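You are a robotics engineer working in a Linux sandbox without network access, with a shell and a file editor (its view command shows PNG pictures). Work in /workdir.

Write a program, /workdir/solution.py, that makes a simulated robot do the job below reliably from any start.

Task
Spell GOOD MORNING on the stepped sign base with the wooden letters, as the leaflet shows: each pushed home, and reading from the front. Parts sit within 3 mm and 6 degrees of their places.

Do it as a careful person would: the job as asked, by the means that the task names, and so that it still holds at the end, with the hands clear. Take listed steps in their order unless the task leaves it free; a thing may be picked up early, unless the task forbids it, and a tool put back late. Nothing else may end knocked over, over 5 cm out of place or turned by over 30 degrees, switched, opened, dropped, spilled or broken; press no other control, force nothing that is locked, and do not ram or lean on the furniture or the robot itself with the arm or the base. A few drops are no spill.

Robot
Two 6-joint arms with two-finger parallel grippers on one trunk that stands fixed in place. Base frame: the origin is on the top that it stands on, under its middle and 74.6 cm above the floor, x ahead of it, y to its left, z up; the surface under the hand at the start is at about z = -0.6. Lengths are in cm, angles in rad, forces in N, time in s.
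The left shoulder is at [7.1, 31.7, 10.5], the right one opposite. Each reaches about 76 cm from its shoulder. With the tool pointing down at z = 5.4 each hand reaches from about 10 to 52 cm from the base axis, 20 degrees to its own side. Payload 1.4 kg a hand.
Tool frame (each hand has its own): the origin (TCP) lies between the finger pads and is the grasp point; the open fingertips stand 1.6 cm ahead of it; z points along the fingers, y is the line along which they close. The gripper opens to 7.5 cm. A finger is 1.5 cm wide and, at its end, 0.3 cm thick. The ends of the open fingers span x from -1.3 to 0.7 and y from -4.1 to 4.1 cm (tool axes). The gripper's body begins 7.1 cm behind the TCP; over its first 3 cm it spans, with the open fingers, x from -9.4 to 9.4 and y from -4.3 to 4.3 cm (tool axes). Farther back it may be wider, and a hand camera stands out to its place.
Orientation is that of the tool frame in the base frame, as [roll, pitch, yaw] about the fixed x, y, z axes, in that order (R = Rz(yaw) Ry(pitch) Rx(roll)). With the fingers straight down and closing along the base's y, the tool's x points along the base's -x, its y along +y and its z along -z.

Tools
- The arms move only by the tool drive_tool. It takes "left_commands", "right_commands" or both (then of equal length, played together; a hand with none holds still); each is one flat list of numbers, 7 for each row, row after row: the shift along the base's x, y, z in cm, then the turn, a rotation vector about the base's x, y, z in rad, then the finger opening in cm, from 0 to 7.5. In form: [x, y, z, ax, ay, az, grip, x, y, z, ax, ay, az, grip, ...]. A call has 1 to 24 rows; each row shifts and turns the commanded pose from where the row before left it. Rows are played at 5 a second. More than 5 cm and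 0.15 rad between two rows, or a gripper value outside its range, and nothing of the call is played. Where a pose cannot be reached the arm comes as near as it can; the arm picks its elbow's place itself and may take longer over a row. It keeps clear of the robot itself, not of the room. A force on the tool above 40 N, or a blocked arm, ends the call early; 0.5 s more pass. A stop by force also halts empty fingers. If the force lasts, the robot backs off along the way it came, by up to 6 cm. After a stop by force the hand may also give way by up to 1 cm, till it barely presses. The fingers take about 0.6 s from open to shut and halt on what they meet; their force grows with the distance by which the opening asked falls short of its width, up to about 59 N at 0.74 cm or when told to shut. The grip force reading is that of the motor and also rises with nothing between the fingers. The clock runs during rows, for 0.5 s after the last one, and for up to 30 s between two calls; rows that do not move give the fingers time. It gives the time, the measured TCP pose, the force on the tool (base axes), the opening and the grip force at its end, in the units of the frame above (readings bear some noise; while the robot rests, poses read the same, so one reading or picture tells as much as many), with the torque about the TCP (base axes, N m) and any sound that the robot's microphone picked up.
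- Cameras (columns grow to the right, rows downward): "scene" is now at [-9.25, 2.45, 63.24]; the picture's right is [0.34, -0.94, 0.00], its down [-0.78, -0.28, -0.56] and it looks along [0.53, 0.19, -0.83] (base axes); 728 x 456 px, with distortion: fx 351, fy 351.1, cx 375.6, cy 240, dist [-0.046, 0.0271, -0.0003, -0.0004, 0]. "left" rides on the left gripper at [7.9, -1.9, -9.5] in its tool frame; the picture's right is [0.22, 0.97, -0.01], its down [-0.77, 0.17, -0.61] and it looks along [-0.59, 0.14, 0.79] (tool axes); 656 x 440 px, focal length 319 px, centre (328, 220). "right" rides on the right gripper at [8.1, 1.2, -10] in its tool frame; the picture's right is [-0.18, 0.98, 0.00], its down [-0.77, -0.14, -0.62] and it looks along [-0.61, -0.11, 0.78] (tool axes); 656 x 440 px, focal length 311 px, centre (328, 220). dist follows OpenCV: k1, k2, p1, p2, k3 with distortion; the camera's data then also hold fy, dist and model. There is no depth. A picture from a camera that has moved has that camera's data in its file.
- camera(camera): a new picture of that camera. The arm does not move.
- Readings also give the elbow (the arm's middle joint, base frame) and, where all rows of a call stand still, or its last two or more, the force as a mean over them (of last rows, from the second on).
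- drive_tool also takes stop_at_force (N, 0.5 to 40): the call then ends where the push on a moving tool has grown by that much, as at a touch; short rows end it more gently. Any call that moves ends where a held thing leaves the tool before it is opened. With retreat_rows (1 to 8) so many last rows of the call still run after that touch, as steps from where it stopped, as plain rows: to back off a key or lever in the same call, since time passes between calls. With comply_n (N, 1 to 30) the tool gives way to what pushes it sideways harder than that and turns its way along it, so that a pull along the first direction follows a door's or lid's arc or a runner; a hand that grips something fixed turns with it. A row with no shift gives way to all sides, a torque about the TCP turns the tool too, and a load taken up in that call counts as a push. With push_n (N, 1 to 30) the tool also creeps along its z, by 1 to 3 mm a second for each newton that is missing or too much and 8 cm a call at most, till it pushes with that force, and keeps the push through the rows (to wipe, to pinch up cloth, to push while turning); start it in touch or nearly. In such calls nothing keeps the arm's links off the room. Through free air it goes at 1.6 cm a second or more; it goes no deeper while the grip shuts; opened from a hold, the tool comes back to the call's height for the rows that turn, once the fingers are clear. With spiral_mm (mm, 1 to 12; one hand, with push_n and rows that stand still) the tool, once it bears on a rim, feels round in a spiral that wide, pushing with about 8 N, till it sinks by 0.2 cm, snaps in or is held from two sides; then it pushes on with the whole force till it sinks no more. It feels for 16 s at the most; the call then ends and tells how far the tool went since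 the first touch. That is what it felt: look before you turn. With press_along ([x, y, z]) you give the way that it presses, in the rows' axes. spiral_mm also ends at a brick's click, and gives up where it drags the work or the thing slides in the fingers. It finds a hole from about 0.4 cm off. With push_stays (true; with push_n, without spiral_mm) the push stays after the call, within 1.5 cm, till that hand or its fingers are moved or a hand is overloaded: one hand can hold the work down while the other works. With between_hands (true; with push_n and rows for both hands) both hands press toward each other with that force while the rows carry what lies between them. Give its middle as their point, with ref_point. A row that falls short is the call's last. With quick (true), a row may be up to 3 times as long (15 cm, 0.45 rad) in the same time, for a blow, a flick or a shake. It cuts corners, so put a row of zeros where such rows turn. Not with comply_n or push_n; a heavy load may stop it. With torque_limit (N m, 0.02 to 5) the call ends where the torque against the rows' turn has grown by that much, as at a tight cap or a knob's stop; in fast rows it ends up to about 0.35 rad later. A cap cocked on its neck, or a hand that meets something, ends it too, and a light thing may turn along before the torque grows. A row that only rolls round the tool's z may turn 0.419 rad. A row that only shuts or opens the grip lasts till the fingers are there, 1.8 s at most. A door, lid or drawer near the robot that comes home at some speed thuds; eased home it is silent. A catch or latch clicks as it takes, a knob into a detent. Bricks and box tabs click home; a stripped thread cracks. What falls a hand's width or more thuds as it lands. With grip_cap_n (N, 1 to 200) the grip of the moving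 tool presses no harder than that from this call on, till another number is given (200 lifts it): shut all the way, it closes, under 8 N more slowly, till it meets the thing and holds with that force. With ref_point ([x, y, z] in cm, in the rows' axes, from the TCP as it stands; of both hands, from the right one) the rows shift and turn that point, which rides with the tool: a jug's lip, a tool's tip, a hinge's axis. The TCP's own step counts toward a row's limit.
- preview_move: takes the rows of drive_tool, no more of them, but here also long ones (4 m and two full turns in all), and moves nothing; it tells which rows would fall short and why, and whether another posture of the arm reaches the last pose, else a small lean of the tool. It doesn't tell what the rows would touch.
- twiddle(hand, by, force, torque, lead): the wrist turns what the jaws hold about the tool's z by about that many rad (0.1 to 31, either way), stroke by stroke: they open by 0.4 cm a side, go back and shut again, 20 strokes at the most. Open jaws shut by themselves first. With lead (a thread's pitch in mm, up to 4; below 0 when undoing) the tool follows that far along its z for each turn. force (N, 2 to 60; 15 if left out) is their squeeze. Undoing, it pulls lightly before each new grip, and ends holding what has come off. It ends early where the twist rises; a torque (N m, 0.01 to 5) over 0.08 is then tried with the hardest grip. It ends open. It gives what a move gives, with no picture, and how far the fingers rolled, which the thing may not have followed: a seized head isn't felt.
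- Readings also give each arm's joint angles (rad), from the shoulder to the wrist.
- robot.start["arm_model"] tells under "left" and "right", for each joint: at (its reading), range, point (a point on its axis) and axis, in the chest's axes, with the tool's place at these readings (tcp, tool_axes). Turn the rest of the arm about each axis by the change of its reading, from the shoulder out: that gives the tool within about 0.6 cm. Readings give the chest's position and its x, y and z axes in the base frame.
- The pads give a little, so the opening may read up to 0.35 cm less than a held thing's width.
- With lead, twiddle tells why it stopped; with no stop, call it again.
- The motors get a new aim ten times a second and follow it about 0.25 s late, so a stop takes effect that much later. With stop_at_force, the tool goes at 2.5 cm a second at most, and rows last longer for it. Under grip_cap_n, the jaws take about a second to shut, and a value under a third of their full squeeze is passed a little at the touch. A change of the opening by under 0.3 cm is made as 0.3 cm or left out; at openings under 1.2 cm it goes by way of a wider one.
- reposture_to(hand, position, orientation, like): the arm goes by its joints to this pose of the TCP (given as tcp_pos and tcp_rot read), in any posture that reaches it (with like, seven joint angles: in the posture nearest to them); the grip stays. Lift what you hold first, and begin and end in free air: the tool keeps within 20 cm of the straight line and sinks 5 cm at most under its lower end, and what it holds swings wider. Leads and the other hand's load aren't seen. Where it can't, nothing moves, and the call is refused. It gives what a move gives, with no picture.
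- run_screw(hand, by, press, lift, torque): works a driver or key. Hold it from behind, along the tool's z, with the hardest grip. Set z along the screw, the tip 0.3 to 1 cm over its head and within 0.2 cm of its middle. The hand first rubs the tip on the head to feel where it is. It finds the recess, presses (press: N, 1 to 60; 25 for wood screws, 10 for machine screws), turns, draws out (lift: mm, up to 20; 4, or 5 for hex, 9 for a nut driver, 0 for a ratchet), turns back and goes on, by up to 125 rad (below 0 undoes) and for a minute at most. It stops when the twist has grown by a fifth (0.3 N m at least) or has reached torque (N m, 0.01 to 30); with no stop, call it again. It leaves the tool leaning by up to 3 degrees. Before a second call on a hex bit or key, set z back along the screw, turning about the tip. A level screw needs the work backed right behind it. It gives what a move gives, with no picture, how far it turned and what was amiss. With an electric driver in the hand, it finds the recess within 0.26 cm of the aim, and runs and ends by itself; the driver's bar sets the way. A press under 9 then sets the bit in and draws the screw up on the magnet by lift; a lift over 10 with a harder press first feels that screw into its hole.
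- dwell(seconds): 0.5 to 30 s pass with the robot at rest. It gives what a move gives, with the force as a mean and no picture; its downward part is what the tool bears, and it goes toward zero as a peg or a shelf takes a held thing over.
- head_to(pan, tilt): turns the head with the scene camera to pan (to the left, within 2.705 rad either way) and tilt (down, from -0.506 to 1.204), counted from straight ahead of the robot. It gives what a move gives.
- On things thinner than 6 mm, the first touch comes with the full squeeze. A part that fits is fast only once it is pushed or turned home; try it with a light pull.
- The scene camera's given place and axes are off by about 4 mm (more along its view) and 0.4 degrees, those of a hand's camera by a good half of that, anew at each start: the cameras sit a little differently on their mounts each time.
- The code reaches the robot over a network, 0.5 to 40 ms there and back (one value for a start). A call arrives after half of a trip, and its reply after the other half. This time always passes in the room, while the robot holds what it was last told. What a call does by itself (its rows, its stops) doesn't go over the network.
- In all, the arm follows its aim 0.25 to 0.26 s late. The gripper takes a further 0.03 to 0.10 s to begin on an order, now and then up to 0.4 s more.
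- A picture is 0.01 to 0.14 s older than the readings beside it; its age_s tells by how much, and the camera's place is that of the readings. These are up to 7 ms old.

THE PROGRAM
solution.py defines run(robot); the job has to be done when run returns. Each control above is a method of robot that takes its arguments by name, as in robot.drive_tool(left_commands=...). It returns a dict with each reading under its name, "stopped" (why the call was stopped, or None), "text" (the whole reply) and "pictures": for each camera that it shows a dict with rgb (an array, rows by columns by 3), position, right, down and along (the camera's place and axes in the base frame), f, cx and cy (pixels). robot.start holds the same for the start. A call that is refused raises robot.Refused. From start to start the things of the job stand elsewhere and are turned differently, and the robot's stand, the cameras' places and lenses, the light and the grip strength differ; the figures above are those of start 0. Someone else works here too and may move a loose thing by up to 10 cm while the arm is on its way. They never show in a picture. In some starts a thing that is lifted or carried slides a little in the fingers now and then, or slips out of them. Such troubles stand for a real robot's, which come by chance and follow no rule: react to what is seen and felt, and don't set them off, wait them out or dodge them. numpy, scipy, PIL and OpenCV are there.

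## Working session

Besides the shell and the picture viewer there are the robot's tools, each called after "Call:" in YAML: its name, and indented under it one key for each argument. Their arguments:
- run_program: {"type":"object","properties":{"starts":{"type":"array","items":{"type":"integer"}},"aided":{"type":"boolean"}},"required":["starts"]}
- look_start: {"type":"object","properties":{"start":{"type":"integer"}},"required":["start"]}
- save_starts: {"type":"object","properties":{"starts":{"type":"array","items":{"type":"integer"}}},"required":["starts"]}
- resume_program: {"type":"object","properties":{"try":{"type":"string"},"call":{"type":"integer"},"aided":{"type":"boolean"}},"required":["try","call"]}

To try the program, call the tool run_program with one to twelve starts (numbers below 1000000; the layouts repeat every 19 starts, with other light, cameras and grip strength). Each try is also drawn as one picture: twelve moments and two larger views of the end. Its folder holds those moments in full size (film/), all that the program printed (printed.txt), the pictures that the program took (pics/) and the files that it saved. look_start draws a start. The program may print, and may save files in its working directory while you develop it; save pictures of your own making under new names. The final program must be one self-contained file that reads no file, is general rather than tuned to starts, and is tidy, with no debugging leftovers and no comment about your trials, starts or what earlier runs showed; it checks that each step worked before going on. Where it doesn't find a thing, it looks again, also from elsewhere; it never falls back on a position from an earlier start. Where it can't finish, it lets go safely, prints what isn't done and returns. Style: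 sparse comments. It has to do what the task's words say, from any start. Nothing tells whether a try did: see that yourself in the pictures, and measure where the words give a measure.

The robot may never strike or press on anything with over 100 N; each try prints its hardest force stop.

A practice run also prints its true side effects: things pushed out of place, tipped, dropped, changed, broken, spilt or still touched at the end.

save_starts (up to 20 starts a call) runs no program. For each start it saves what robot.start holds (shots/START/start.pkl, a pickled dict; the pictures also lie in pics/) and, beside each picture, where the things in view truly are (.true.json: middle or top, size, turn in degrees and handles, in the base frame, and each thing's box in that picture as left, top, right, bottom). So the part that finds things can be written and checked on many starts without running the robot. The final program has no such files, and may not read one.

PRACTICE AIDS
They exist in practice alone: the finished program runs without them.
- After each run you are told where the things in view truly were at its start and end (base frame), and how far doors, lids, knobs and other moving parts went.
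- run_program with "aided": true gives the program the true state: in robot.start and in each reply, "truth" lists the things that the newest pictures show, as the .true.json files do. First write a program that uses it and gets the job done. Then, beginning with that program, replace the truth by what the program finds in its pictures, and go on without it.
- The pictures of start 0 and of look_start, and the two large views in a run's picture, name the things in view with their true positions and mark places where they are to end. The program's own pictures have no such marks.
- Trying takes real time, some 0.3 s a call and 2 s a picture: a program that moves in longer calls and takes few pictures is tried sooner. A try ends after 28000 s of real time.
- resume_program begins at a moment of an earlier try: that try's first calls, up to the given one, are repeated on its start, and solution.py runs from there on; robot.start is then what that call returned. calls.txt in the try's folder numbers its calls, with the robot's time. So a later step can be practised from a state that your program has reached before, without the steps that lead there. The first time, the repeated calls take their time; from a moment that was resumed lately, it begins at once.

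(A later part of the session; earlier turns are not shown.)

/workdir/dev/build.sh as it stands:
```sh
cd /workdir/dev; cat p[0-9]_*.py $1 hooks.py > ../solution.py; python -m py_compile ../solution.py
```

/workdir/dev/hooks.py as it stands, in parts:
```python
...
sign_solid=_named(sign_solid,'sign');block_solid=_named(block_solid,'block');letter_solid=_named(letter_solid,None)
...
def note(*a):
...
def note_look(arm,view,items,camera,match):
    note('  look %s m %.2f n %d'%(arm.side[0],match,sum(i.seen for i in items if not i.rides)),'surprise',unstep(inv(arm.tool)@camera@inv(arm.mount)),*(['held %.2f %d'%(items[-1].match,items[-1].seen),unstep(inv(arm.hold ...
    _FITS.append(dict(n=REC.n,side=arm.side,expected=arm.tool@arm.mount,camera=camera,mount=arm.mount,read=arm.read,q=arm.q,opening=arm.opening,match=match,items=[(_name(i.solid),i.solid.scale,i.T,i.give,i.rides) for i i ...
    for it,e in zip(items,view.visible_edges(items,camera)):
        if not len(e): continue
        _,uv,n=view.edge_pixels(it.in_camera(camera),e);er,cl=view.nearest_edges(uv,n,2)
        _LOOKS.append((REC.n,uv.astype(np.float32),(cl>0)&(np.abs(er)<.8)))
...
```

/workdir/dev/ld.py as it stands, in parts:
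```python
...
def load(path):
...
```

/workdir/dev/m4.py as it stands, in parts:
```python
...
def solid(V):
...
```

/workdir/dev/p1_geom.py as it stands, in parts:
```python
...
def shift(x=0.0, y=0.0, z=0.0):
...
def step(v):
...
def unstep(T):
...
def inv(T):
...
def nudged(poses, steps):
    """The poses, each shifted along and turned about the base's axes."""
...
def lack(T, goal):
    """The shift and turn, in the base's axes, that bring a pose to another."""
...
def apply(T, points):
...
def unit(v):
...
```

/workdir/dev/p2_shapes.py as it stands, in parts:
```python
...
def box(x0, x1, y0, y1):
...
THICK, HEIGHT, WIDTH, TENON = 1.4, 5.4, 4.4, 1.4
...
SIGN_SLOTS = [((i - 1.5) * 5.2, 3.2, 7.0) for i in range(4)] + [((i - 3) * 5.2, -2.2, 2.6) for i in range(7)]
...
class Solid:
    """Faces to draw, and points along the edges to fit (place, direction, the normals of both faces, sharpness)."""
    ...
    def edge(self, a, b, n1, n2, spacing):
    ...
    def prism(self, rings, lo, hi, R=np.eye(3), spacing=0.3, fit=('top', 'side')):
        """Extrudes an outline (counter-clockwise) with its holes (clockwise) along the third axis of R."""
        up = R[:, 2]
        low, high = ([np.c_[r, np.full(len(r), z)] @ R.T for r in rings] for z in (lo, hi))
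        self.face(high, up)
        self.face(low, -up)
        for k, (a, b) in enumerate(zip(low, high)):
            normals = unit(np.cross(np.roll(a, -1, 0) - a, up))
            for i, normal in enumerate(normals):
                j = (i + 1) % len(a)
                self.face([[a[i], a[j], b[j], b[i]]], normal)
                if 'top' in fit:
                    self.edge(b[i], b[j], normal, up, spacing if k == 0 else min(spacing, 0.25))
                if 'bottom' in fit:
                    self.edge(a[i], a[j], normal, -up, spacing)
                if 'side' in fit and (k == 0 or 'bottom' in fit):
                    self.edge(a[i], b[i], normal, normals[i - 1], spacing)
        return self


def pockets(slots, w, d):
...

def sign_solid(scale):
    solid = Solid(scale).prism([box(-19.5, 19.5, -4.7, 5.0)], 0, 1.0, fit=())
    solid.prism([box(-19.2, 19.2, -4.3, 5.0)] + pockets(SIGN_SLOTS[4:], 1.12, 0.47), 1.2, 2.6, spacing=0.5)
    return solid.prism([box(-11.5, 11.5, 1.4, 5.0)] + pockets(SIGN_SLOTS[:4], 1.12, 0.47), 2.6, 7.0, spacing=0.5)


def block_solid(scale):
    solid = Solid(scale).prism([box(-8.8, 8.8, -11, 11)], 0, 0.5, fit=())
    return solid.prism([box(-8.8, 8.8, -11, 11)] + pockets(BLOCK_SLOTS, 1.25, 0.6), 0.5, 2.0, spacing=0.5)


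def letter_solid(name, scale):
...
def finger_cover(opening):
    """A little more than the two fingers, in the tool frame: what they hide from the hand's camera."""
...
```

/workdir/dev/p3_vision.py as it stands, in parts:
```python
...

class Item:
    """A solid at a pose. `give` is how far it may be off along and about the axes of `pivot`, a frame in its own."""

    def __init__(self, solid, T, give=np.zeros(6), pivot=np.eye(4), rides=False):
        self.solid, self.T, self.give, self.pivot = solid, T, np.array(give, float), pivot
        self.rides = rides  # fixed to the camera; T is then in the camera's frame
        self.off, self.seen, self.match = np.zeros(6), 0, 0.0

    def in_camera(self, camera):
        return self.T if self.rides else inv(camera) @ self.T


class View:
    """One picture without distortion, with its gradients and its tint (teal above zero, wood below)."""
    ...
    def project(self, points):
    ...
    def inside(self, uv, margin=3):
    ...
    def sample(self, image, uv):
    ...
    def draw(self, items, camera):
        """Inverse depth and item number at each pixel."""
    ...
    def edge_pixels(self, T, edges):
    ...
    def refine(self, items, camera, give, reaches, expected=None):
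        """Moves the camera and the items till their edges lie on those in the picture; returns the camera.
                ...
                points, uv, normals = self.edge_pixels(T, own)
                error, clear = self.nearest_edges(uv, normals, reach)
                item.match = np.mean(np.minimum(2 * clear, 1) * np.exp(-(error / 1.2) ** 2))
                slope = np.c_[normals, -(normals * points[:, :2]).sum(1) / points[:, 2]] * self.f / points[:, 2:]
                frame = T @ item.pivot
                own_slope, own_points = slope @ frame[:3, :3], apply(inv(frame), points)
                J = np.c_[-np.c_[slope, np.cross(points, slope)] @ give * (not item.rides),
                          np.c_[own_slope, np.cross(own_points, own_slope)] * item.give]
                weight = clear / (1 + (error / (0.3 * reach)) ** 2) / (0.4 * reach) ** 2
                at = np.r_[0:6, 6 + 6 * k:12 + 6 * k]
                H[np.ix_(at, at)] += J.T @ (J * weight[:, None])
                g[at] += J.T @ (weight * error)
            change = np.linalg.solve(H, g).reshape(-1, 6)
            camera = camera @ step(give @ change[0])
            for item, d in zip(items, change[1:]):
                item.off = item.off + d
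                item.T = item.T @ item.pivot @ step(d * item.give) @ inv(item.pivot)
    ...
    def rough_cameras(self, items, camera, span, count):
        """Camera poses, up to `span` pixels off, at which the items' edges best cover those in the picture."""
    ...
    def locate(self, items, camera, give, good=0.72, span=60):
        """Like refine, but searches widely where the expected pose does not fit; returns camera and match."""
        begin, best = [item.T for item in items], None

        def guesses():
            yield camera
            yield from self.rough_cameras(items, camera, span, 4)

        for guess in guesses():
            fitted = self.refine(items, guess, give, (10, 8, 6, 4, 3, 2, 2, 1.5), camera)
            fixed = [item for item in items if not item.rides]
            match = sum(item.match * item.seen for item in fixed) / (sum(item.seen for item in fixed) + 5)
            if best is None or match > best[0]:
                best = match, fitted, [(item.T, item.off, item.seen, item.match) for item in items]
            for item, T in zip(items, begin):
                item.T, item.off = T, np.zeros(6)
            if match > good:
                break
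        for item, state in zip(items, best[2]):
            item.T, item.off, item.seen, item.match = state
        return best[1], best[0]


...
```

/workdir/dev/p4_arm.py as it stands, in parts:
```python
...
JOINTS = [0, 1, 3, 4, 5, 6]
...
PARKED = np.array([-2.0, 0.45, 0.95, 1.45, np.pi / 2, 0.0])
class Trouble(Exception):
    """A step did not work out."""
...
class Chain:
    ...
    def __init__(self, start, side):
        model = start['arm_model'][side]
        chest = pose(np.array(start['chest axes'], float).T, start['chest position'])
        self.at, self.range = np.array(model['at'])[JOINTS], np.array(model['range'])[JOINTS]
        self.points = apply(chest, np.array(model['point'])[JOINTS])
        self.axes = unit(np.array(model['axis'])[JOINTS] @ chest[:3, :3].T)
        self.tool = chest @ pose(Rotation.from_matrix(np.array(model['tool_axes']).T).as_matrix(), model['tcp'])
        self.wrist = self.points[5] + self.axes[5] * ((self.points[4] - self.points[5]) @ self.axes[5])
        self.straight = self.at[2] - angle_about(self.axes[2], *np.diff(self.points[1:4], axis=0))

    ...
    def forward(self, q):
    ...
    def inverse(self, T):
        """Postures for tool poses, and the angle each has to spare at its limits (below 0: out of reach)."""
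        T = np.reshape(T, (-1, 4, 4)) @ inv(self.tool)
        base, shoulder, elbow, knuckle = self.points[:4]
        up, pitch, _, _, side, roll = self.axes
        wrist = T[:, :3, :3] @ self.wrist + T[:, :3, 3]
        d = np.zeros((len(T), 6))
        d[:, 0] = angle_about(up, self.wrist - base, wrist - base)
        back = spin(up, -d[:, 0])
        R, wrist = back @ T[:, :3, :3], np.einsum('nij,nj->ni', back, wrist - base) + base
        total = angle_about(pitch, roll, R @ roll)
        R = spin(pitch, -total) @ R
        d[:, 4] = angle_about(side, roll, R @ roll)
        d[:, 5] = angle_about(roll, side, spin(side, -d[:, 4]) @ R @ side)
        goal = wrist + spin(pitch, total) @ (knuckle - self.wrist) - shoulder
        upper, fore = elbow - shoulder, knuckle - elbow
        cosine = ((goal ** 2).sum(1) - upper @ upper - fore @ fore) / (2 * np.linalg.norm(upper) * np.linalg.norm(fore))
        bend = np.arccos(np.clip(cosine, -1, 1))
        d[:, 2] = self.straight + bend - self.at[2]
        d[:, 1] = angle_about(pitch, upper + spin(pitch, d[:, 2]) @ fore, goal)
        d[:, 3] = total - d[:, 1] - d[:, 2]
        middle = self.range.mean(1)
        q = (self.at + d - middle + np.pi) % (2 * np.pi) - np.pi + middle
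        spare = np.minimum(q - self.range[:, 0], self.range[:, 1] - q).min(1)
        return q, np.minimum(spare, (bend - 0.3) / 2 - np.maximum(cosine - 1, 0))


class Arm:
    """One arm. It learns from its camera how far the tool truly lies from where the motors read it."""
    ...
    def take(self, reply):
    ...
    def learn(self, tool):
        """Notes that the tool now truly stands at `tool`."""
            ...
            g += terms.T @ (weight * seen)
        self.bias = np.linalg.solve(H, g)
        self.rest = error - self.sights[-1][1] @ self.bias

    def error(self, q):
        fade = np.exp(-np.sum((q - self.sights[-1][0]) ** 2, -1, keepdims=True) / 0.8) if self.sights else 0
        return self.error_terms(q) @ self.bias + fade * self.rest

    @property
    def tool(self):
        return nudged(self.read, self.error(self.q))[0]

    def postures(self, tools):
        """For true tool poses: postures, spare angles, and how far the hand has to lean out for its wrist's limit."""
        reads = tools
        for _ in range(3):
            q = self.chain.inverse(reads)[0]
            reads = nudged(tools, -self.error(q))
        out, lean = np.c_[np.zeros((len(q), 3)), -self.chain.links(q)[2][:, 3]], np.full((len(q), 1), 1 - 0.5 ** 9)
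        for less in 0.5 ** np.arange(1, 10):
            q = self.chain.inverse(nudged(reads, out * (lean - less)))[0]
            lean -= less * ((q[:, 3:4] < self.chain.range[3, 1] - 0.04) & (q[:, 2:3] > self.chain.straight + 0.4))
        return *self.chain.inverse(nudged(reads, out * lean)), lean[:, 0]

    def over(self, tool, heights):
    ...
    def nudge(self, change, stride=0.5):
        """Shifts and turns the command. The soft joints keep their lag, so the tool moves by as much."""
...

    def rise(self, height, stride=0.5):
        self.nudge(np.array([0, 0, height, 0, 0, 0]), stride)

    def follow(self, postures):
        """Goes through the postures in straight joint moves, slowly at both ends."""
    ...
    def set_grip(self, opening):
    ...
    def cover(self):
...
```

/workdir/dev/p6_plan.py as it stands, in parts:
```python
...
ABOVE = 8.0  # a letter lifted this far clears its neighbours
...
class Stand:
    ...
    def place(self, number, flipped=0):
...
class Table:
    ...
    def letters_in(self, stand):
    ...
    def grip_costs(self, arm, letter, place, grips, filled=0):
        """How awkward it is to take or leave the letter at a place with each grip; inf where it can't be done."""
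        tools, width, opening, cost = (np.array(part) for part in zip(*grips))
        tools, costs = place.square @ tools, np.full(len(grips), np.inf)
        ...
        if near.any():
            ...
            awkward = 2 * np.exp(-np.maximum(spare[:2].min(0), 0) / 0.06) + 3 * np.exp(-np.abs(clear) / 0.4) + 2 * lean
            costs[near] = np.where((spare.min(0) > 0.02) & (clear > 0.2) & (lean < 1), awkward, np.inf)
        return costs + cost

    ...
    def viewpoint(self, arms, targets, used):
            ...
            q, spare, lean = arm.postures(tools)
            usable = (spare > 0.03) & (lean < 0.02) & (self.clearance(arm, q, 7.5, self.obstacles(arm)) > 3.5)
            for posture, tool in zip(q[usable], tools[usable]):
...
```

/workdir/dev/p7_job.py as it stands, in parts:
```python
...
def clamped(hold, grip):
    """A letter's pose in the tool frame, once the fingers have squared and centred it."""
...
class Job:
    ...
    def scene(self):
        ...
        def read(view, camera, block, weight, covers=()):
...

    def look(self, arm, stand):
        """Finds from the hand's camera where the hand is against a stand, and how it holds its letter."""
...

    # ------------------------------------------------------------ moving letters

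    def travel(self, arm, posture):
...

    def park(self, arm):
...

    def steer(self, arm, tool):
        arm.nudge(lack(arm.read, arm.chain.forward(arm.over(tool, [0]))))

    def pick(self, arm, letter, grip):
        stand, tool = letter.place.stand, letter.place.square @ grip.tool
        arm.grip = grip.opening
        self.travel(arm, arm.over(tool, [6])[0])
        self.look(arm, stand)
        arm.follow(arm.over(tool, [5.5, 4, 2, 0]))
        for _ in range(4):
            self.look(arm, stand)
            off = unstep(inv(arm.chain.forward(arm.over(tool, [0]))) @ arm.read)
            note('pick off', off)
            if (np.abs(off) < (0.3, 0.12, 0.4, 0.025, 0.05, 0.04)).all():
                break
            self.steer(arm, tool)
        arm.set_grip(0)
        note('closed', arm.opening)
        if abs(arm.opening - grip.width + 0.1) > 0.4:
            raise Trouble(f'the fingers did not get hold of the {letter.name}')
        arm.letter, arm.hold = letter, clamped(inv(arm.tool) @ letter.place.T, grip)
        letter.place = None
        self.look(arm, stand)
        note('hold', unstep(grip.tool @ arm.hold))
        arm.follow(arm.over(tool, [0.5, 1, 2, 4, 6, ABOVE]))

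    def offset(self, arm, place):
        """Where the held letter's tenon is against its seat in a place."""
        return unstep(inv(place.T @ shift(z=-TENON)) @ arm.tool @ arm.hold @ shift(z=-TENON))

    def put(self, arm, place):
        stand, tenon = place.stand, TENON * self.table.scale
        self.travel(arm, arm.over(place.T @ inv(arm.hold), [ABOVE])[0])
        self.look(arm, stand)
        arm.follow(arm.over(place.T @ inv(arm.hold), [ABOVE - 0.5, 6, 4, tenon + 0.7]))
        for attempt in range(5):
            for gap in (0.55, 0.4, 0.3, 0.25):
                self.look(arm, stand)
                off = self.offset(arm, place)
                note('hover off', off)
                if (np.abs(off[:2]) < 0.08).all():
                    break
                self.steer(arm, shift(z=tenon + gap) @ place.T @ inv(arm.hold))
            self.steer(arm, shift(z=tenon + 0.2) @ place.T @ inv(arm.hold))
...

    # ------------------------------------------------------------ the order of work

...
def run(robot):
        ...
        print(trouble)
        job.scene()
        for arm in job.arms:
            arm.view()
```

```bash
cd /workdir/dev; cat >> sol.py <<'E'
import functools
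@functools.lru_cache(None)
def solid_of(name,scale,opening=0):
    return sign_solid(scale) if name=='sign' else block_solid(scale) if name=='block' else finger_cover(opening) if name=='cover' else letter_solid(name,scale)
def fits(run,kind=None):
    d=glob.glob(f'/workdir/runs/{run}*')[0]; P={p['tag']:p for p in load(d+'/log.pkl')}
    for f in pickle.load(open(d+'/fits.pkl','rb')):
        if kind and not any(i[0]==kind for i in f['items']): continue
        its=[]
        for n,s,T,g,r in f['items']:
            its.append(Item(solid_of(n,s,f['opening'] if n=='cover' else 0),T,g,rides=r)); its[-1].name=n
        yield f,View(P[f['n']]),its
E
cat > m6.py <<'E'
from sol import *
import matplotlib; matplotlib.use('Agg')
E
python m6.py; cat > m6.py <<'E'
from sol import *
import sys
prof={}
offs=np.arange(-.5,.5,.01)
def lines():
    L={}
    def add(n,a,b,nr): L.setdefault(n,[]).append((np.array(a,float),np.array(b,float),np.array(nr,float)))
    add('stepfront',(-11,1.4,7),(11,1.4,7),(0,-1,0));add('stepback',(-11,5,7),(11,5,7),(0,1,0))
    add('slabfront',(-19,-4.3,2.6),(19,-4.3,2.6),(0,-1,0))
    for s in(1,-1):
        add('slabback',(s*12,5,2.6),(s*19,5,2.6),(0,1,0));add('stepend',(s*11.5,1.6,7),(s*11.5,4.6,7),(s,0,0));add('slabend',(s*19.2,-4,2.6),(s*19.2,4.6,2.6),(s,0,0))
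        for i,(x,y,z) in enumerate(SIGN_SLOTS):
            u='up' if i<4 else 'lo'
            add(u+'x',(x+s*1.12,y-.3,z),(x+s*1.12,y+.3,z),(-s,0,0));add(u+'y%+d'%s,(x-.9,y+s*.47,z),(x+.9,y+s*.47,z),(0,-s,0))
    return L
LN=lines()
for run in sys.argv[1:]:
  for f,v,its in fits(run,'sign'):
    sg=[i for i in its if i.name=='sign'][0]; sc=sg.solid.scale
    so=Solid(sc); so.faces=sg.solid.faces
    for n,ls in LN.items():
        if n[:2] in('up','lo') or n in('slabfront','stepfront'):
            for a,b,nr in ls: so.edge(a,b,nr,np.array([0,0,1.]),.2 if n[:2] in('up','lo') else .5)
    sg.solid=so
    cam=v.refine(its,f['camera'],np.diag([.5,.5,.5,.04,.04,.04]),(4,3,3,2,2,1.5,1.5),f['expected'])
    if sg.match<.75: continue
    T=inv(cam)@sg.T; eye=inv(T)[:3,3]/sc
    near=cv2.dilate(v.draw([i for i in its if i is not sg],cam)[0],np.ones((9,9),np.uint8)); near2=v.draw([sg],cam)[0]
    for n,ls in LN.items():
        for a,b,nr in ls:
            P=np.linspace(a,b,max(3,int(np.linalg.norm(b-a)/.3))); pts,uv,nn=v.edge_pixels(T,np.c_[P*sc,np.tile(unit(b-a),(len(P),1))])
            ok=v.inside(uv,8)&(v.sample(near,uv)*pts[:,2]<.5)&(v.sample(near2,uv)*(pts[:,2]-.4)<1)&(pts[:,2]>2)
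            if not ok.any(): continue
            W=v.project(apply(T,(P[ok][:,None]+offs[:,None]*nr)*sc)).astype(np.float32)
            g=np.linalg.norm(cv2.remap(v.gx,W,None,cv2.INTER_CUBIC)*nn[ok,0,None,None]+cv2.remap(v.gy,W,None,cv2.INTER_CUBIC)*nn[ok,1,None,None],axis=2)
            prof.setdefault((n,bool((eye-a)@nr>0)),[]).append(g)
from scipy.signal import find_peaks
for k in sorted(prof):
    g=np.vstack(prof[k]);m=g.mean(0);pk=find_peaks(m,prominence=.6)[0]
    print(k,len(g),[(round(float(offs[i]),2),round(float(m[i]))) for i in pk])
E
python m6.py 009_start38 009_start49 007
```

```text
('lox', False) 760 [(-0.02, 41)]
('lox', True) 839 [(-0.02, 58)]
('loy+1', False) 1378 [(-0.01, 44)]
('loy+1', True) 87 [(-0.01, 44)]
('loy-1', False) 89 [(-0.01, 63)]
('loy-1', True) 1434 [(-0.03, 53)]
('slabback', False) 335 [(0.06, 16)]
('slabback', True) 207 [(-0.04, 12), (0.24, 15), (0.39, 15)]
('slabend', False) 767 [(-0.03, 26)]
('slabend', True) 150 [(-0.08, 19), (0.09, 11), (0.3, 7)]
('slabfront', False) 5184 [(0.0, 21)]
('slabfront', True) 157 [(0.0, 17), (0.11, 20), (0.27, 29)]
('stepback', False) 1157 [(-0.03, 22)]
('stepback', True) 437 [(-0.22, 4), (-0.07, 13), (0.09, 10), (0.36, 14)]
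('stepend', False) 163 [(-0.03, 12)]
('stepend', True) 139 [(-0.01, 32), (0.44, 4)]
('stepfront', False) 1630 [(0.0, 18)]
('stepfront', True) 986 [(0.0, 17)]
('upx', False) 105 [(-0.02, 55)]
('upx', True) 130 [(-0.01, 54)]
('upy+1', False) 139 [(-0.01, 48)]
('upy+1', True) 107 [(-0.02, 50)]
('upy-1', False) 120 [(-0.02, 59)]
('upy-1', True) 142 [(-0.14, 17), (-0.03, 52), (0.15, 10)]Traceback (most recent call last):
  File "/workdir/dev/m6.py", line 2, in <module>
    import matplotlib; matplotlib.use('Agg')
    ^^^^^^^^^^^^^^^^^
ModuleNotFoundError: No module named 'matplotlib'
```

```bash
cd /workdir/dev && cat > t9.py <<'E'
from sol import *
import sys
np.set_printoptions(precision=0,suppress=True,linewidth=200)
for run in sys.argv[1:]:
 L=pickle.load(open(glob.glob(f'/workdir/runs/{run}*/log.pkl')[0],'rb'))
 class R: start=L[0]['o']
 for side in('left','right'):
  a=Arm(R,side); cmd=a.read.copy(); q0=None; D=[]
  for l in L[1:]:
    if l['kind']!='move' or side+'_commands' not in l['kw']: continue
    rows=np.reshape(l['kw'][side+'_commands'],(-1,7))
    for r in rows: cmd=nudged(cmd,r[None,:6])[0]
    a.take(l['o']); qc=a.chain.inverse(cmd)[0][0]; qr=a.q; qi=a.chain.inverse(a.read)[0][0]
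    if q0 is not None:
        D.append((qc-q0[0],qr-q0[1],qc-qr,qi-qr,np.abs(a.force).max()<4+np.zeros(6),lack(a.chain.forward(a.q),a.read)))
        if run=='009_start49' and (97<=l['n']<=116 or 74<l['n']<86): print(l['n'],len(rows),'dcmd',1000*(qc-q0[0]),'dread',1000*(qr-q0[1]),'lag',1000*(qc-qr))
    q0=qc,qr
  D=np.array(D);ok=D[:,4,0]>0
  print(run,side,'ik-q std',1000*D[:,3].std(0),'fk-read mean',1000*D[:,5].mean(0),'std',1000*D[:,5].std(0))
  for nm,f in(('up',lambda j:D[:,1,j]>.004),('dn',lambda j:D[:,1,j]<-.004)):
    print('  ',nm,[ '%d±%d'%(1000*np.median(D[ok&f(j),2,j]),1000*D[ok&f(j),2,j].std()) for j in range(6)])
E
python t9.py 009_start49 009_start38 007
```

```text
97 6 dcmd [  -7.   21.  219. -239.   -1.   -5.] dread [  -5.    8.  218. -241.   -2.   -2.] lag [ 0. 11. -1. -1.  5. -3.]
99 1 dcmd [-4.  3.  8. -7.  7. -4.] dread [ 0.  7.  7. -7. 10. -3.] lag [-3.  7.  0. -1.  2. -4.]
101 2 dcmd [0. 0. 0. 0. 0. 0.] dread [-2.  0.  6. -5. -1.  2.] lag [-1.  7. -6.  4.  3. -6.]
103 7 dcmd [   1.  -29. -296.  316.   -6.    2.] dread [   0.  -26. -287.  311.   -2.    0.] lag [ -0.   4. -15.   9.  -1.  -4.]
104 24 dcmd [  833.   107.  -423.   172.  -394. -1614.] dread [  824.   110.  -441.   179.  -394. -1613.] lag [ 9.  1.  4.  2. -1. -5.]
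105 11 dcmd [ 285.  266. -312.   75. -155. -551.] dread [ 291.  265. -314.   70. -152. -553.] lag [ 3.  1.  5.  7. -5. -3.]
107 6 dcmd [  4.  68. 109. -64.  10.   7.] dread [  5.  67. 122. -61.   1.   3.] lag [ 2.  3. -8.  4.  4.  1.]
109 1 dcmd [  7.   8. -14.  10.   9.  -0.] dread [  6.   5. -16.  11.   6.   2.] lag [ 3.  6. -6.  3.  7. -2.]
111 1 dcmd [ 9. 12. -9. 10. 20. -1.] dread [10.  5.  4.  0. 21. -5.] lag [  2.  13. -20.  13.   6.   2.]
113 1 dcmd [ -1.  14. -20.  15.   3.   1.] dread [  0.  19. -33.  24.  -2.   1.] lag [ 1.  7. -6.  4. 11.  2.]
115 1 dcmd [ 3.  4. -3. -1.  8.  4.] dread [ 4.  6. -2.  0. 16.  0.] lag [ 0.  6. -8.  3.  2.  6.]
116 6 dcmd [  0. -22.  84. -62.   0.   0.] dread [  0. -28.  49. -37.  -2.   6.] lag [  0.  12.  28. -22.   4.  -0.]
009_start49 left ik-q std [1. 1. 2. 2. 1. 1.] fk-read mean [11.  2. -8. -0. -0.  0.] std [22. 27. 29.  1.  1.  1.]
   up ['2±2', '6±6', '0±34', '3±18', '5±2', '1±7']
   dn ['0±2', '-3±49', '-6±10', '-2±56', '1±16', '-3±2']
75 2 dcmd [0. 0. 0. 0. 0. 0.] dread [  0.  18. -42.  49.  -1.  -3.] lag [  2.  -7.  28. -40.  -4.  -0.]
77 7 dcmd [  -2. -163.   -4.    3.    1.    5.] dread [   0. -163.   26.  -36.    1.    5.] lag [ 0. -7. -2. -1. -3. -0.]
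78 17 dcmd [ 659. -129.    1.   62.  217.  884.] dread [ 656. -127.  -24.   80.  220.  883.] lag [  4.  -9.  23. -18.  -6.   1.]
80 9 dcmd [   3. -117.  450. -333.   -2.    2.] dread [   2. -110.  453. -334.    0.    2.] lag [  4. -16.  20. -18.  -9.   1.]
82 1 dcmd [  1. -16.  25. -27. -14.   2.] dread [  0. -19.  35. -33. -15.   0.] lag [  5. -14.  10. -11.  -8.   2.]
84 1 dcmd [  1.  -0.   9. -10.   4.   1.] dread [  4.   0.   7. -10.   0.   2.] lag [  2. -14.  12. -12.  -4.   2.]
85 6 dcmd [  0.  -5.  52. -47.   0.   0.] dread [ -2.  -4.  46. -40.   0.   0.] lag [  4. -15.  18. -18.  -4.   2.]
009_start49 right ik-q std [1. 1. 2. 2. 1. 1.] fk-read mean [ 0.  3. -8. -0. -0.  0.] std [20. 23. 30.  1.  1.  1.]
   up ['3±2', '0±6', '11±8', '-3±14', '2±4', '0±4']
   dn ['-3±3', '-13±4', '11±13', '-13±6', '-3±2', '-5±0']
009_start38 left ik-q std [1. 1. 1. 1. 1. 1.] fk-read mean [-26.  -6.   7.  -0.   0.  -0.] std [24. 22. 26.  1.  1.  1.]
   up ['1±3', '5±4', '0±6', '7±5', '4±2', '1±4']
   dn ['-1±3', '-4±6', '-9±7', '-2±5', '0±3', '0±3']
009_start38 right ik-q std [1. 1. 1. 1. 1. 1.] fk-read mean [-16.  -2.  18.   0.  -0.   0.] std [26. 25. 27.  1.  1.  1.]
   up ['0±2', '4±4', '2±5', '1±4', '1±2', '1±2']
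   dn ['-2±2', '0±5', '-5±6', '-4±5', '0±2', '-2±4']
007 left ik-q std [1. 1. 1. 1. 1. 1.] fk-read mean [-24.   2.  14.   0.  -0.  -0.] std [23. 25. 24.  1.  1.  1.]
   up ['1±2', '1±3', '10±6', '0±5', '1±2', '1±1']
   dn ['-1±2', '-5±3', '2±7', '-11±5', '-1±2', '-2±1']
007 right ik-q std [1. 1. 2. 1. 1. 1.] fk-read mean [-17.  -8.  -9.  -1.   0.   0.] std [26. 12. 32.  1.  1.  1.]
numpy/_core/fromnumeric.py:3860: RuntimeWarning: Mean of empty slice.
  return _methods._mean(a, axis=axis, dtype=dtype,
numpy/_core/_methods.py:144: RuntimeWarning: invalid value encountered in scalar divide
  ret = ret.dtype.type(ret / rcount)
numpy/_core/_methods.py:222: RuntimeWarning: Degrees of freedom <= 0 for slice
  ret = _var(a, axis=axis, dtype=dtype, out=out, ddof=ddof,
numpy/_core/_methods.py:180: RuntimeWarning: invalid value encountered in divide
  arrmean = um.true_divide(arrmean, div, out=arrmean,
numpy/_core/_methods.py:214: RuntimeWarning: invalid value encountered in scalar divide
  ret = ret.dtype.type(ret / rcount)
Traceback (most recent call last):
  File "/workdir/dev/t9.py", line 21, in <module>
    print('  ',nm,[ '%d±%d'%(1000*np.median(D[ok&f(j),2,j]),1000*D[ok&f(j),2,j].std()) for j in range(6)])
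                    ~~~~~~~^~~~~~~~~~~~~~~~~~~~~~~~~~~~~~~~~~~~~~~~~~~~~~~~~~~~~~~~~~~
ValueError: cannot convert float NaN to integer
```

```bash
cd /workdir/dev && python - <<'E'
import pickle,numpy as np
F=pickle.load(open('/workdir/runs/009_start49/fits.pkl','rb'))
print([float('%.0e'%np.abs(f['items'][-1][2][:3,:3]@f['items'][-1][2][:3,:3].T-np.eye(3)).max()) for f in F[-12:]])
s=open('p2_shapes.py').read()
a=s.index("def sign_solid"); b=s.index("def block_solid")
s=s[:a]+'''def sign_solid(scale):
    solid = Solid(scale).prism([box(-19.5, 19.5, -4.6, 5.3)], 0, 1.0, fit=())
    solid.prism([box(-19.17, 19.17, -4.3, 5.0)] + pockets(SIGN_SLOTS[4:], 1.14, 0.49), 1.2, 2.6, spacing=0.6)
    return solid.prism([box(-11.48, 11.48, 1.4, 4.97)] + pockets(SIGN_SLOTS[:4], 1.14, 0.49), 2.6, 7.0, spacing=0.6)


'''+s[b:]
s=s.replace("spacing if k == 0 else min(spacing, 0.25))","0.16 if k and 'bottom' not in fit else spacing)")
open('p2_shapes.py','w').write(s)
s=open('p3_vision.py').read()
s=s.replace("solid, T, np.array(give, float), pivot\n","solid, T, np.array(give, float), step(unstep(pivot))\n")
s=s.replace("""            yield camera
            yield from self.rough_cameras(items, camera, span, 4)

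        for guess in guesses():
            fitted = self.refine(items, guess, give, (10, 8, 6, 4, 3, 2, 2, 1.5), camera)""","""            yield camera, NEAR
            yield camera, FAR
            yield from itertools.product(self.rough_cameras(items, camera, span, 4), (NEAR, FAR))

        for number, (guess, reaches) in enumerate(guesses()):
            fitted = self.refine(items, guess, give, reaches, camera)""").replace("            if match > good:\n","            if match > good and number > 0:\n")
s=s.replace("class Item:","NEAR, FAR = (5, 4, 3, 3, 2, 2, 1.5), (12, 10, 8, 6, 4, 3, 2, 2, 1.5)  # pixels within which an edge is sought, round by round\n\n\nclass Item:")
s=s.replace("/ (0.4 * reach) ** 2","/ (SIG * reach) ** 2").replace("class Item:","SIG=.4\nclass Item:")
open('p3_vision.py','w').write(s)
s=open('p4_arm.py').read()
s=s.replace("np.array(model['range'])[JOINTS]\n","np.array(model['range'])[JOINTS] + (0.05, -0.05)\n").replace("range[3, 1] - 0.04)","range[3, 1] - 0.025)").replace("straight + 0.4)","straight + 0.5)")
open('p4_arm.py','w').write(s)
E
cat > t11.py <<'E'
from sol import *
import sol,sys
np.set_printoptions(precision=3,suppress=True,linewidth=200)
for SIGv,k in((.4,9),(.4,1),(.7,1),(1.,1)):
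  sol.SIG=SIGv; S=[]
  for run in('009_start38','009_start49'):
    L=pickle.load(open(glob.glob(f'/workdir/runs/{run}*/log.pkl')[0],'rb'))
    class R: start=L[0]['o']
    A={s:Arm(R,s) for s in('left','right')}
    for f,v,its in fits(run):
        a=A[f['side']];a.read,a.q,a.mount=f['read'],f['q'],f['mount']
        if not any(i.name=='sign' for i in its) or f['n']>(129 if '49' in run else 200): a.learn(f['camera']@inv(a.mount));continue
        dq=np.abs(a.q-a.sights[-1][0]).max(); u=min(k*(.15+dq),.7 if k>1 else .45)
        for i in its:
            if i.rides: i.give=i.give*0
        cam,m=v.locate(its,a.tool@a.mount,np.diag([.7,.7,.7,.035,.035,.035])*u)
        d=unstep(inv(a.tool)@cam@inv(a.mount)); a.learn(cam@inv(a.mount))
        if dq<.4: S.append(np.r_[d,m])
        if '38' in run and f['n']<43 and SIGv==.7: print(f['n'],d,'%.2f'%m)
  S=np.array(S);print(SIGv,k,np.sqrt((S**2).mean(0)),S[:,6].min())
E
python t11.py
```

```text
[4e-14, 7e-13, 1e-11, 2e-10, 4e-09, 6e-08, 1e-06, 2e-05, 0.0003, 0.005, 0.08, 0.8]
0.4 9 [0.072 0.07  0.146 0.007 0.004 0.003 0.833] 0.6242502523059561
0.4 1 [0.066 0.061 0.125 0.004 0.003 0.003 0.831] 0.6211851529961597
26 [-0.242 -0.398 -0.099 -0.012 -0.006  0.008] 0.92
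28 [ 0.011 -0.093 -0.007 -0.004 -0.002  0.003] 0.90
30 [-0.041  0.015  0.038 -0.    -0.001 -0.001] 0.91
32 [ 0.023 -0.018  0.016 -0.001 -0.001  0.   ] 0.88
34 [-0.036  0.014  0.049  0.001 -0.001  0.   ] 0.90
38 [-0.008 -0.002 -0.099 -0.002 -0.002  0.   ] 0.89
40 [ 0.044 -0.011 -0.137  0.002  0.001  0.001] 0.91
42 [-0.008 -0.225 -0.346  0.004 -0.004  0.002] 0.85
0.7 1 [0.07  0.061 0.099 0.002 0.003 0.002 0.832] 0.6029813768648493
1.0 1 [0.091 0.062 0.092 0.002 0.003 0.002 0.819] 0.5894808357505267
```

```bash
cd /workdir/dev && python - <<'E'
s=open('p3_vision.py').read()
s=s.replace("SIG=.4\n","").replace("SIG * reach","0.6 * reach")
open('p3_vision.py','w').write(s)
s=open('p4_arm.py').read()
s=s.replace('''    @property
    def tool(self):''','''    def doubt(self):
        """How far the camera may be from where it is expected."""
        moved = min(0.15 + np.abs(self.q - self.sights[-1][0]).max() + 0.1 * abs(self.lag), 0.7) if self.sights else 1.3
        return np.diag([0.7, 0.7, 0.7, 0.035, 0.035, 0.035]) * moved

    @property
    def lag(self):
        """How far the command lies below the tool; the soft joints press with some 5 N for each cm of it."""
        return self.read[2, 3] - self.command[2, 3]

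    @property
    def tool(self):''')
s=s.replace('''    def rise(self, height, stride=0.5):
        self.nudge(np.array([0, 0, height, 0, 0, 0]), stride)
''','''    def steer(self, tool, gain=1.0):
        """A small step toward a true tool pose that never leaves the command far from the tool."""
        limit, ahead = np.repeat((1.0, 0.06), 3), lack(self.read, self.command)
        change = gain * lack(self.read, self.chain.forward(self.over(tool, [0])))
        self.nudge(np.clip(ahead + change, -1.2 * limit, 1.2 * limit) - ahead)

    def press(self, lag):
        self.nudge(np.array([0, 0, self.lag - lag, 0, 0, 0]), 0.4)
''')
open('p4_arm.py','w').write(s)
s=open('p6_plan.py').read()
s=s.replace("(spare.min(0) > 0.02)","(spare.min(0) > 0.015)").replace("usable = (spare > 0.03)","usable = (spare > 0.015)")
open('p6_plan.py','w').write(s)
s=open('p4_arm.py').read()
s=s.replace("(bend - 0.3) / 2 - np.maximum(cosine - 1, 0)","(bend - 0.4) / 4 - np.maximum(cosine - 1, 0)")
open('p4_arm.py','w').write(s)
s=open('p7_job.py').read()
a=s.index("    def look(self"); b=s.index("    # ------------------------------------------------------------ moving letters")
s=s[:a]+'''    def look(self, arm, stand, fresh=None):
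        """Finds from the hand's camera where the hand is against a stand. `fresh` is a letter just taken or left."""
        view, letters = arm.view(), list(self.table.letters_in(stand).values())
        play = np.array([0.6, 0.6, 0, 0.03, 0.03, 0.4]) * stand.play + (0.02, 0.02, 0.02, 0.003, 0.003, 0.01)
        items = [Item(letter.solid, letter.place.T, play * (1, 1, 10 if letter is fresh else 1, 1, 1, 1))
                 for letter in letters]
        items += [Item(stand.solid, stand.T), arm.cover()]
        if arm.letter:
            give = np.array([0.06, 0.08, 0.03, 0.008, 0.008, 0.008]) * (arm.letter is fresh)
            items.append(Item(arm.letter.solid, inv(arm.mount) @ arm.hold, give, inv(arm.hold), rides=True))
        camera, match = view.locate(items, arm.tool @ arm.mount, arm.doubt())
        note_look(arm, view, items, camera, match)
        if match < 0.5:
            raise Trouble('a stand is not where it was')
        arm.learn(camera @ inv(arm.mount))
        for letter, item in zip(letters, items):
            if item.match > 0.55 and item.seen > 40:
                letter.place.seat = step(unstep(inv(letter.place.frame) @ item.T))
            elif letter is fresh:
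                raise Trouble(f'the {letter.name} does not sit in its slot')
            if letter is fresh: note('fresh', item.match, item.seen)
        if arm.letter:
            arm.hold = step(unstep(arm.mount @ items[-1].T))
        return view, camera

'''+s[b:]
a=s.index("    def steer(self"); b=s.index("    # ------------------------------------------------------------ the order")
s=s[:a]+'''    def pick(self, arm, letter, grip):
        stand, tool = letter.place.stand, letter.place.square @ grip.tool
        arm.grip = grip.opening
        self.travel(arm, arm.over(tool, [6])[0])
        self.look(arm, stand)
        arm.follow(arm.over(tool, [5.5, 4, 2, 0]))
        self.look(arm, stand)
        for _ in range(5):
            off = unstep(inv(arm.chain.forward(arm.over(tool, [0]))) @ arm.read)
            note('pick off', off)
            if (np.abs(off) < (0.3, 0.13, 0.4, 0.025, 0.05, 0.04)).all():
                break
            arm.steer(tool, 0.8)
        arm.set_grip(0)
        note('closed', arm.opening)
        if abs(arm.opening - grip.width + 0.1) > 0.4:
            raise Trouble(f'the fingers did not get hold of the {letter.name}')
        arm.letter, arm.hold = letter, clamped(inv(arm.tool) @ letter.place.T, grip)
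        letter.place = None
        self.look(arm, stand, letter)
        note('hold', unstep(grip.tool @ arm.hold))
        arm.follow(arm.over(tool, [0.5, 1, 2, 4, 6, ABOVE]))

    def offset(self, arm, place):
        """Where the end of the held letter's tenon is against its seat in a place."""
        return unstep(inv(place.T @ shift(z=-TENON)) @ arm.tool @ arm.hold @ shift(z=-TENON))

    def put(self, arm, place):
        self.travel(arm, arm.over(place.T @ inv(arm.hold), [ABOVE])[0])
        self.look(arm, place.stand)
        arm.follow(arm.over(place.T @ inv(arm.hold), [ABOVE - 0.5, 6, 4, TENON + 0.8]))
        for pushes in ((1.5,), (1.5, 3.0), (1.5, 3.0, 4.5)):
            if self.enter(arm, place) and self.push_home(arm, place, pushes):
                break
            arm.follow(arm.over(place.T @ inv(arm.hold), [1, 2, 3.5, TENON + 0.8]))
        else:
            raise Trouble(f'the {arm.letter.name} does not go into the slot')
        tool, letter = place.T @ inv(arm.hold), arm.letter
        arm.set_grip(arm.opening + (2 if arm.opening < 1.6 else 1))
        letter.place, arm.letter, arm.hold = place, None, None
        arm.follow(arm.over(tool, [1, 3, 6]))
        self.look(arm, place.stand, letter)
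        note('seat', unstep(inv(place.square) @ place.T))

    def enter(self, arm, place):
        """Lowers the tenon step by step, steering it over the slot. On the rim it feels about under a light load."""
        tenon, on_rim = TENON * self.table.scale, 0
        for count in range(30):
            if count % 6 == 0:
                self.look(arm, place.stand)
            off = self.offset(arm, place)
            note('enter', off, 'lag', arm.lag, arm.force)
            if off[2] < tenon - 0.55:
                return True
            on_rim += arm.lag > 0.7
            aside = max(on_rim - 2, 0) * np.array([0.035 * np.cos(on_rim), 0.025 * np.sin(on_rim)])
            astray = np.abs(off[:2]).max() > 0.13 and off[2] < tenon + 0.5 and count < 5
            sink = 0.05 if astray else np.clip(1 - arm.lag, 0, 0.45)
            arm.steer(place.T @ shift(*aside, off[2] - sink) @ inv(arm.hold), 0.8)
        return False

    def push_home(self, arm, place, pushes):
        """Pushes down, harder while the foot is not down, and takes the load off again."""
        for lag in pushes:
            arm.press(lag + np.clip(self.offset(arm, place)[2], 0, 1))
            off = self.offset(arm, place)
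            note('pushed', off, arm.force)
            if off[2] < 0.2:
                break
        arm.press(0.2)
        if off[2] > 0.1:
            self.look(arm, place.stand)
        note('unloaded', self.offset(arm, place))
        return self.offset(arm, place)[2] < 0.45

'''+s[b:]
s=s.replace("""        job.scene()
        for arm in job.arms:
            arm.view()
""","""        job.scene()
        for arm in job.arms:
            if np.abs(arm.q - PARKED).max() > 0.2:
                arm.view()
                try:
                    arm.follow(arm.over(arm.tool, [1, 3, 6])); arm.view()
                    job.park(arm)
                except Trouble as t: print(t)
        job.scene()
""")
open('p7_job.py','w').write(s)
E
cat > judge.py <<'E'
# summarises runs from their notes
import sys,glob,re
for a in sys.argv[1:]:
  for d in sorted(glob.glob(f'/workdir/runs/{a}*')):
    t=open(d+'/notes.txt').read(); out=[]
    for c in t.split(' CARRY ')[1:]:
        held=[float(x) for x in re.findall(r'held ([\d.]+)',c)]; m=[float(x) for x in re.findall(r' m ([\d.]+)',c)]; fr=re.findall(r'fresh ([\d.]+)',c)
        out.append('%s%s e%d m%02d h%02d/%02d f%s'%(c[0],c[2],c.count('] enter'),100*min(m+[.99]),100*(held+[0])[0],100*min(held+[.99]),(fr+['    '])[0][2:4]))
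    print(d.split('/')[-1],re.findall(r'scale (\S+)',t),re.findall(r'read (\S+)',t),' | '.join(out))
E
python t10.py 1 | awk '$2>13 || /no hand|\*/'; sh build.sh
```

```text
4 14 5 4 GlS4 GrS0 OrS1 OrS2 DlL5 DrS3 MlS4 OrS5 RrS6 NrS7 IrS8 NlL8 NrS9 GrS10
```

Call:
run_program:
  starts: [39,40,41,42]

```text
start 39: the program ran to its end; ended at 514 s after 404 calls; force stops 0; side effects: greeting r2 is still touched; picture: runs/010_start39/film.png
truly, at the start (base frame, cm): wooden n letter middle [20.8, 46.5, 3.4], turned -100.0 degrees; wooden o letter middle [38.4, 55.0, 3.4], turned -103.0 degrees; wooden r letter middle [44.3, -17.8, 3.4], turned 105.0 degrees; wooden g letter middle [36.5, -20.1, 3.4], turned 105.0 degrees; wooden m letter middle [28.7, -22.3, 3.4], turned 100.0 degrees; wooden i letter middle [45.8, -23.1, 3.4], turned 113.0 degrees; wooden o letter middle [22.4, 57.4, 3.4], turned -97.0 degrees; wooden d letter middle [36.8, 44.1, 3.4], turned 83.0 degrees; wooden o letter middle [27.2, -17.0, 3.4], turned 106.0 degrees; wooden n letter middle [30.4, 56.2, 3.4], turned 87.0 degrees; wooden g letter middle [42.7, -12.5, 3.4], turned 113.0 degrees; letter block middle [36.5, -20.1, 0.5], turned -74.0 degrees; wooden e letter middle [29.6, 50.8, 3.4], turned -99.0 degrees; wooden v letter middle [35.0, -14.8, 3.4], turned -74.0 degrees; letter block middle [29.6, 50.8, 0.5], turned -99.0 degrees; wooden a letter middle [37.6, 49.6, 3.4], turned -99.0 degrees
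truly, at the end (base frame, cm): wooden n letter middle [20.8, 46.5, 3.4], turned -100.0 degrees; wooden o letter middle [40.7, 15.3, 8.1], turned 88.0 degrees; wooden r letter middle [-10.7, -66.2, 16.4], turned 66.0 degrees; wooden g letter middle [36.5, -20.1, 3.4], turned 105.0 degrees; wooden m letter middle [36.3, 32.7, 3.9], turned -92.0 degrees; wooden i letter middle [45.8, -23.1, 3.4], turned 113.0 degrees; wooden o letter middle [40.9, 20.3, 8.1], turned 88.0 degrees; wooden d letter middle [40.6, 10.3, 8.1], turned -92.0 degrees; wooden o letter middle [36.1, 27.8, 3.9], turned 88.0 degrees; wooden n letter middle [30.4, 56.2, 3.4], turned 87.0 degrees; wooden g letter middle [41.1, 25.2, 8.1], turned -92.0 degrees
the R does not go into the slot

start 40: the program ran to its end; ended at 474 s after 294 calls; force stops 0; side effects: none; picture: runs/010_start40/film.png
truly, at the start (base frame, cm): wooden n letter middle [17.3, 48.4, 3.5], turned -99.0 degrees; wooden o letter middle [32.7, 44.0, 3.5], turned -104.0 degrees; wooden r letter middle [32.2, -18.7, 3.5], turned -56.0 degrees; wooden m letter middle [28.0, 56.7, 3.5], turned -112.0 degrees; wooden i letter middle [39.3, -15.1, 3.5], turned 116.0 degrees; wooden o letter middle [20.3, 58.9, 3.5], turned 70.0 degrees; wooden d letter middle [29.8, -13.8, 3.5], turned 111.0 degrees; wooden o letter middle [48.9, -16.5, 3.5], turned -64.0 degrees; wooden n letter middle [46.5, -11.6, 3.5], turned -64.0 degrees; wooden g letter middle [44.1, -6.7, 3.5], turned -64.0 degrees; stepped sign base middle [35.8, 18.5, 3.0], turned -108.0 degrees; letter block middle [39.3, -15.1, 0.7], turned -64.0 degrees; wooden v letter middle [36.9, -10.3, 3.5], turned -64.0 degrees; wooden e letter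 middle [26.5, 51.5, 3.5], turned -106.0 degrees; letter block middle [26.5, 51.5, 0.7], turned -106.0 degrees; leaflet middle [63.2, 6.9, 13.0], turned -87.0 degrees
truly, at the end (base frame, cm): wooden n letter middle [30.5, 10.0, 4.0], turned -108.0 degrees; wooden o letter middle [36.6, 28.5, 4.0], turned 72.0 degrees; wooden r letter middle [35.0, 23.9, 4.0], turned -109.0 degrees; wooden g letter middle [40.6, 24.6, 8.2], turned -108.0 degrees; wooden m letter middle [38.1, 33.2, 4.0], turned -108.0 degrees; wooden i letter middle [32.0, 14.6, 4.0], turned -108.0 degrees; wooden o letter middle [39.1, 20.0, 8.2], turned -108.0 degrees; wooden d letter middle [36.0, 10.7, 8.2], turned -108.0 degrees; wooden o letter middle [37.6, 15.4, 8.2], turned 72.0 degrees; wooden n letter middle [33.5, 19.3, 4.0], turned -108.0 degrees; wooden g letter middle [28.9, 5.3, 4.0], turned -108.0 degrees; wooden e letter middle [26.5, 51.5, 3.5], turned -106.0 degrees; letter block middle [26.5, 51.5, 0.7], turned -106.0 degrees

start 41: the program ran to its end; ended at 551 s after 360 calls; force stops 0; side effects: none; picture: runs/010_start41/film.png
truly, at the start (base frame, cm): wooden n letter middle [32.2, -41.3, 3.0], turned 105.0 degrees; wooden o letter middle [30.2, 9.7, 3.0], turned 103.0 degrees; wooden r letter middle [46.2, 12.8, 3.0], turned 94.0 degrees; wooden g letter middle [16.1, -43.9, 3.0], turned -82.0 degrees; wooden m letter middle [33.1, -46.8, 3.0], turned -82.0 degrees; wooden i letter middle [28.1, 20.6, 3.0], turned 102.0 degrees; wooden o letter middle [44.1, 23.7, 3.0], turned -78.0 degrees; wooden d letter middle [25.0, -48.1, 3.0], turned 93.0 degrees; wooden o letter middle [36.1, 22.1, 3.0], turned -85.0 degrees; wooden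 n letter middle [33.9, -52.3, 3.0], turned 105.0 degrees; wooden g letter middle [17.0, -49.4, 3.0], turned -81.0 degrees; wooden v letter middle [24.1, -42.6, 3.0], turned -81.0 degrees; letter block middle [25.0, -48.1, 0.1], turned -81.0 degrees; wooden a letter middle [45.1, 18.2, 3.0], turned -79.0 degrees; wooden e letter middle [37.1, 16.7, 3.0], turned -79.0 degrees; letter block middle [37.1, 16.7, 0.1], turned -79.0 degrees
truly, at the end (base frame, cm): wooden n letter middle [35.2, -25.1, 3.6], turned -90.0 degrees; wooden o letter middle [40.3, -17.6, 7.8], turned -88.0 degrees; wooden r letter middle [35.0, -10.2, 3.6], turned -89.0 degrees; wooden g letter middle [35.3, -30.1, 3.6], turned -89.0 degrees; wooden m letter middle [35.0, -0.2, 3.6], turned 90.0 degrees; wooden i letter middle [35.2, -20.2, 3.6], turned -89.0 degrees; wooden o letter middle [35.0, -5.2, 3.6], turned -89.0 degrees; wooden d letter middle [40.4, -22.5, 7.8], turned -89.0 degrees; wooden o letter middle [40.2, -12.6, 7.8], turned -89.0 degrees; wooden n letter middle [35.1, -15.1, 3.6], turned -90.0 degrees; wooden g letter middle [40.2, -7.6, 7.8], turned -90.0 degrees; letter block middle [25.0, -48.1, 0.1], turned -81.0 degrees; wooden v letter middle [24.1, -42.6, 3.0], turned -81.0 degrees

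start 42: the program ran to its end; ended at 308 s after 239 calls; force stops 0; side effects: greeting m6 is still touched; picture: runs/010_start42/film.png
truly, at the start (base frame, cm): wooden n letter middle [35.7, -47.3, 3.1], turned -92.0 degrees; wooden o letter middle [19.2, -48.7, 3.1], turned -84.0 degrees; wooden r letter middle [36.2, -52.9, 3.1], turned -84.0 degrees; wooden g letter middle [27.9, -53.6, 3.1], turned -88.0 degrees; wooden m letter middle [39.6, 23.7, 3.1], turned -64.0 degrees; wooden i letter middle [29.5, 6.4, 3.1], turned -65.0 degrees; wooden o letter middle [44.4, 13.5, 3.1], turned -65.0 degrees; wooden d letter middle [19.7, -54.3, 3.1], turned 95.0 degrees; wooden o letter middle [24.7, 16.6, 3.1], turned -65.0 degrees; wooden n letter middle [36.6, -58.6, 3.1], turned 95.0 degrees; wooden g letter middle [32.1, 20.1, 3.1], turned -58.0 degrees; wooden a letter middle [42.0, 18.6, 3.1], turned -64.0 degrees; wooden v letter middle [27.5, -48.0, 3.1], turned -85.0 degrees; letter block middle [27.9, -53.6, 0.2], turned -85.0 degrees; wooden e letter middle [34.6, 15.1, 3.1], turned -64.0 degrees; letter block middle [34.6, 15.1, 0.2], turned -64.0 degrees
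truly, at the end (base frame, cm): wooden n letter middle [35.7, -47.3, 3.1], turned -92.0 degrees; wooden o letter middle [40.9, -22.4, 8.0], turned 92.0 degrees; wooden r letter middle [36.2, -52.9, 3.1], turned -84.0 degrees; wooden g letter middle [27.9, -53.6, 3.1], turned -88.0 degrees; wooden m letter middle [-9.2, 65.9, 16.2], turned 117.0 degrees; wooden i letter middle [29.5, 6.4, 3.1], turned -65.0 degrees; wooden o letter middle [44.4, 13.5, 3.1], turned -65.0 degrees; wooden d letter middle [41.1, -27.4, 8.0], turned -88.0 degrees; wooden o letter middle [40.8, -17.3, 8.0], turned -88.0 degrees; wooden n letter middle [36.6, -58.6, 3.1], turned 95.0 degrees; wooden g letter middle [40.5, -12.2, 8.0], turned -88.0 degrees; letter block middle [27.9, -53.6, 0.2], turned -85.0 degrees; wooden v letter middle [27.5, -48.0, 3.1], turned -85.0 degrees
the M does not go into the slot
```

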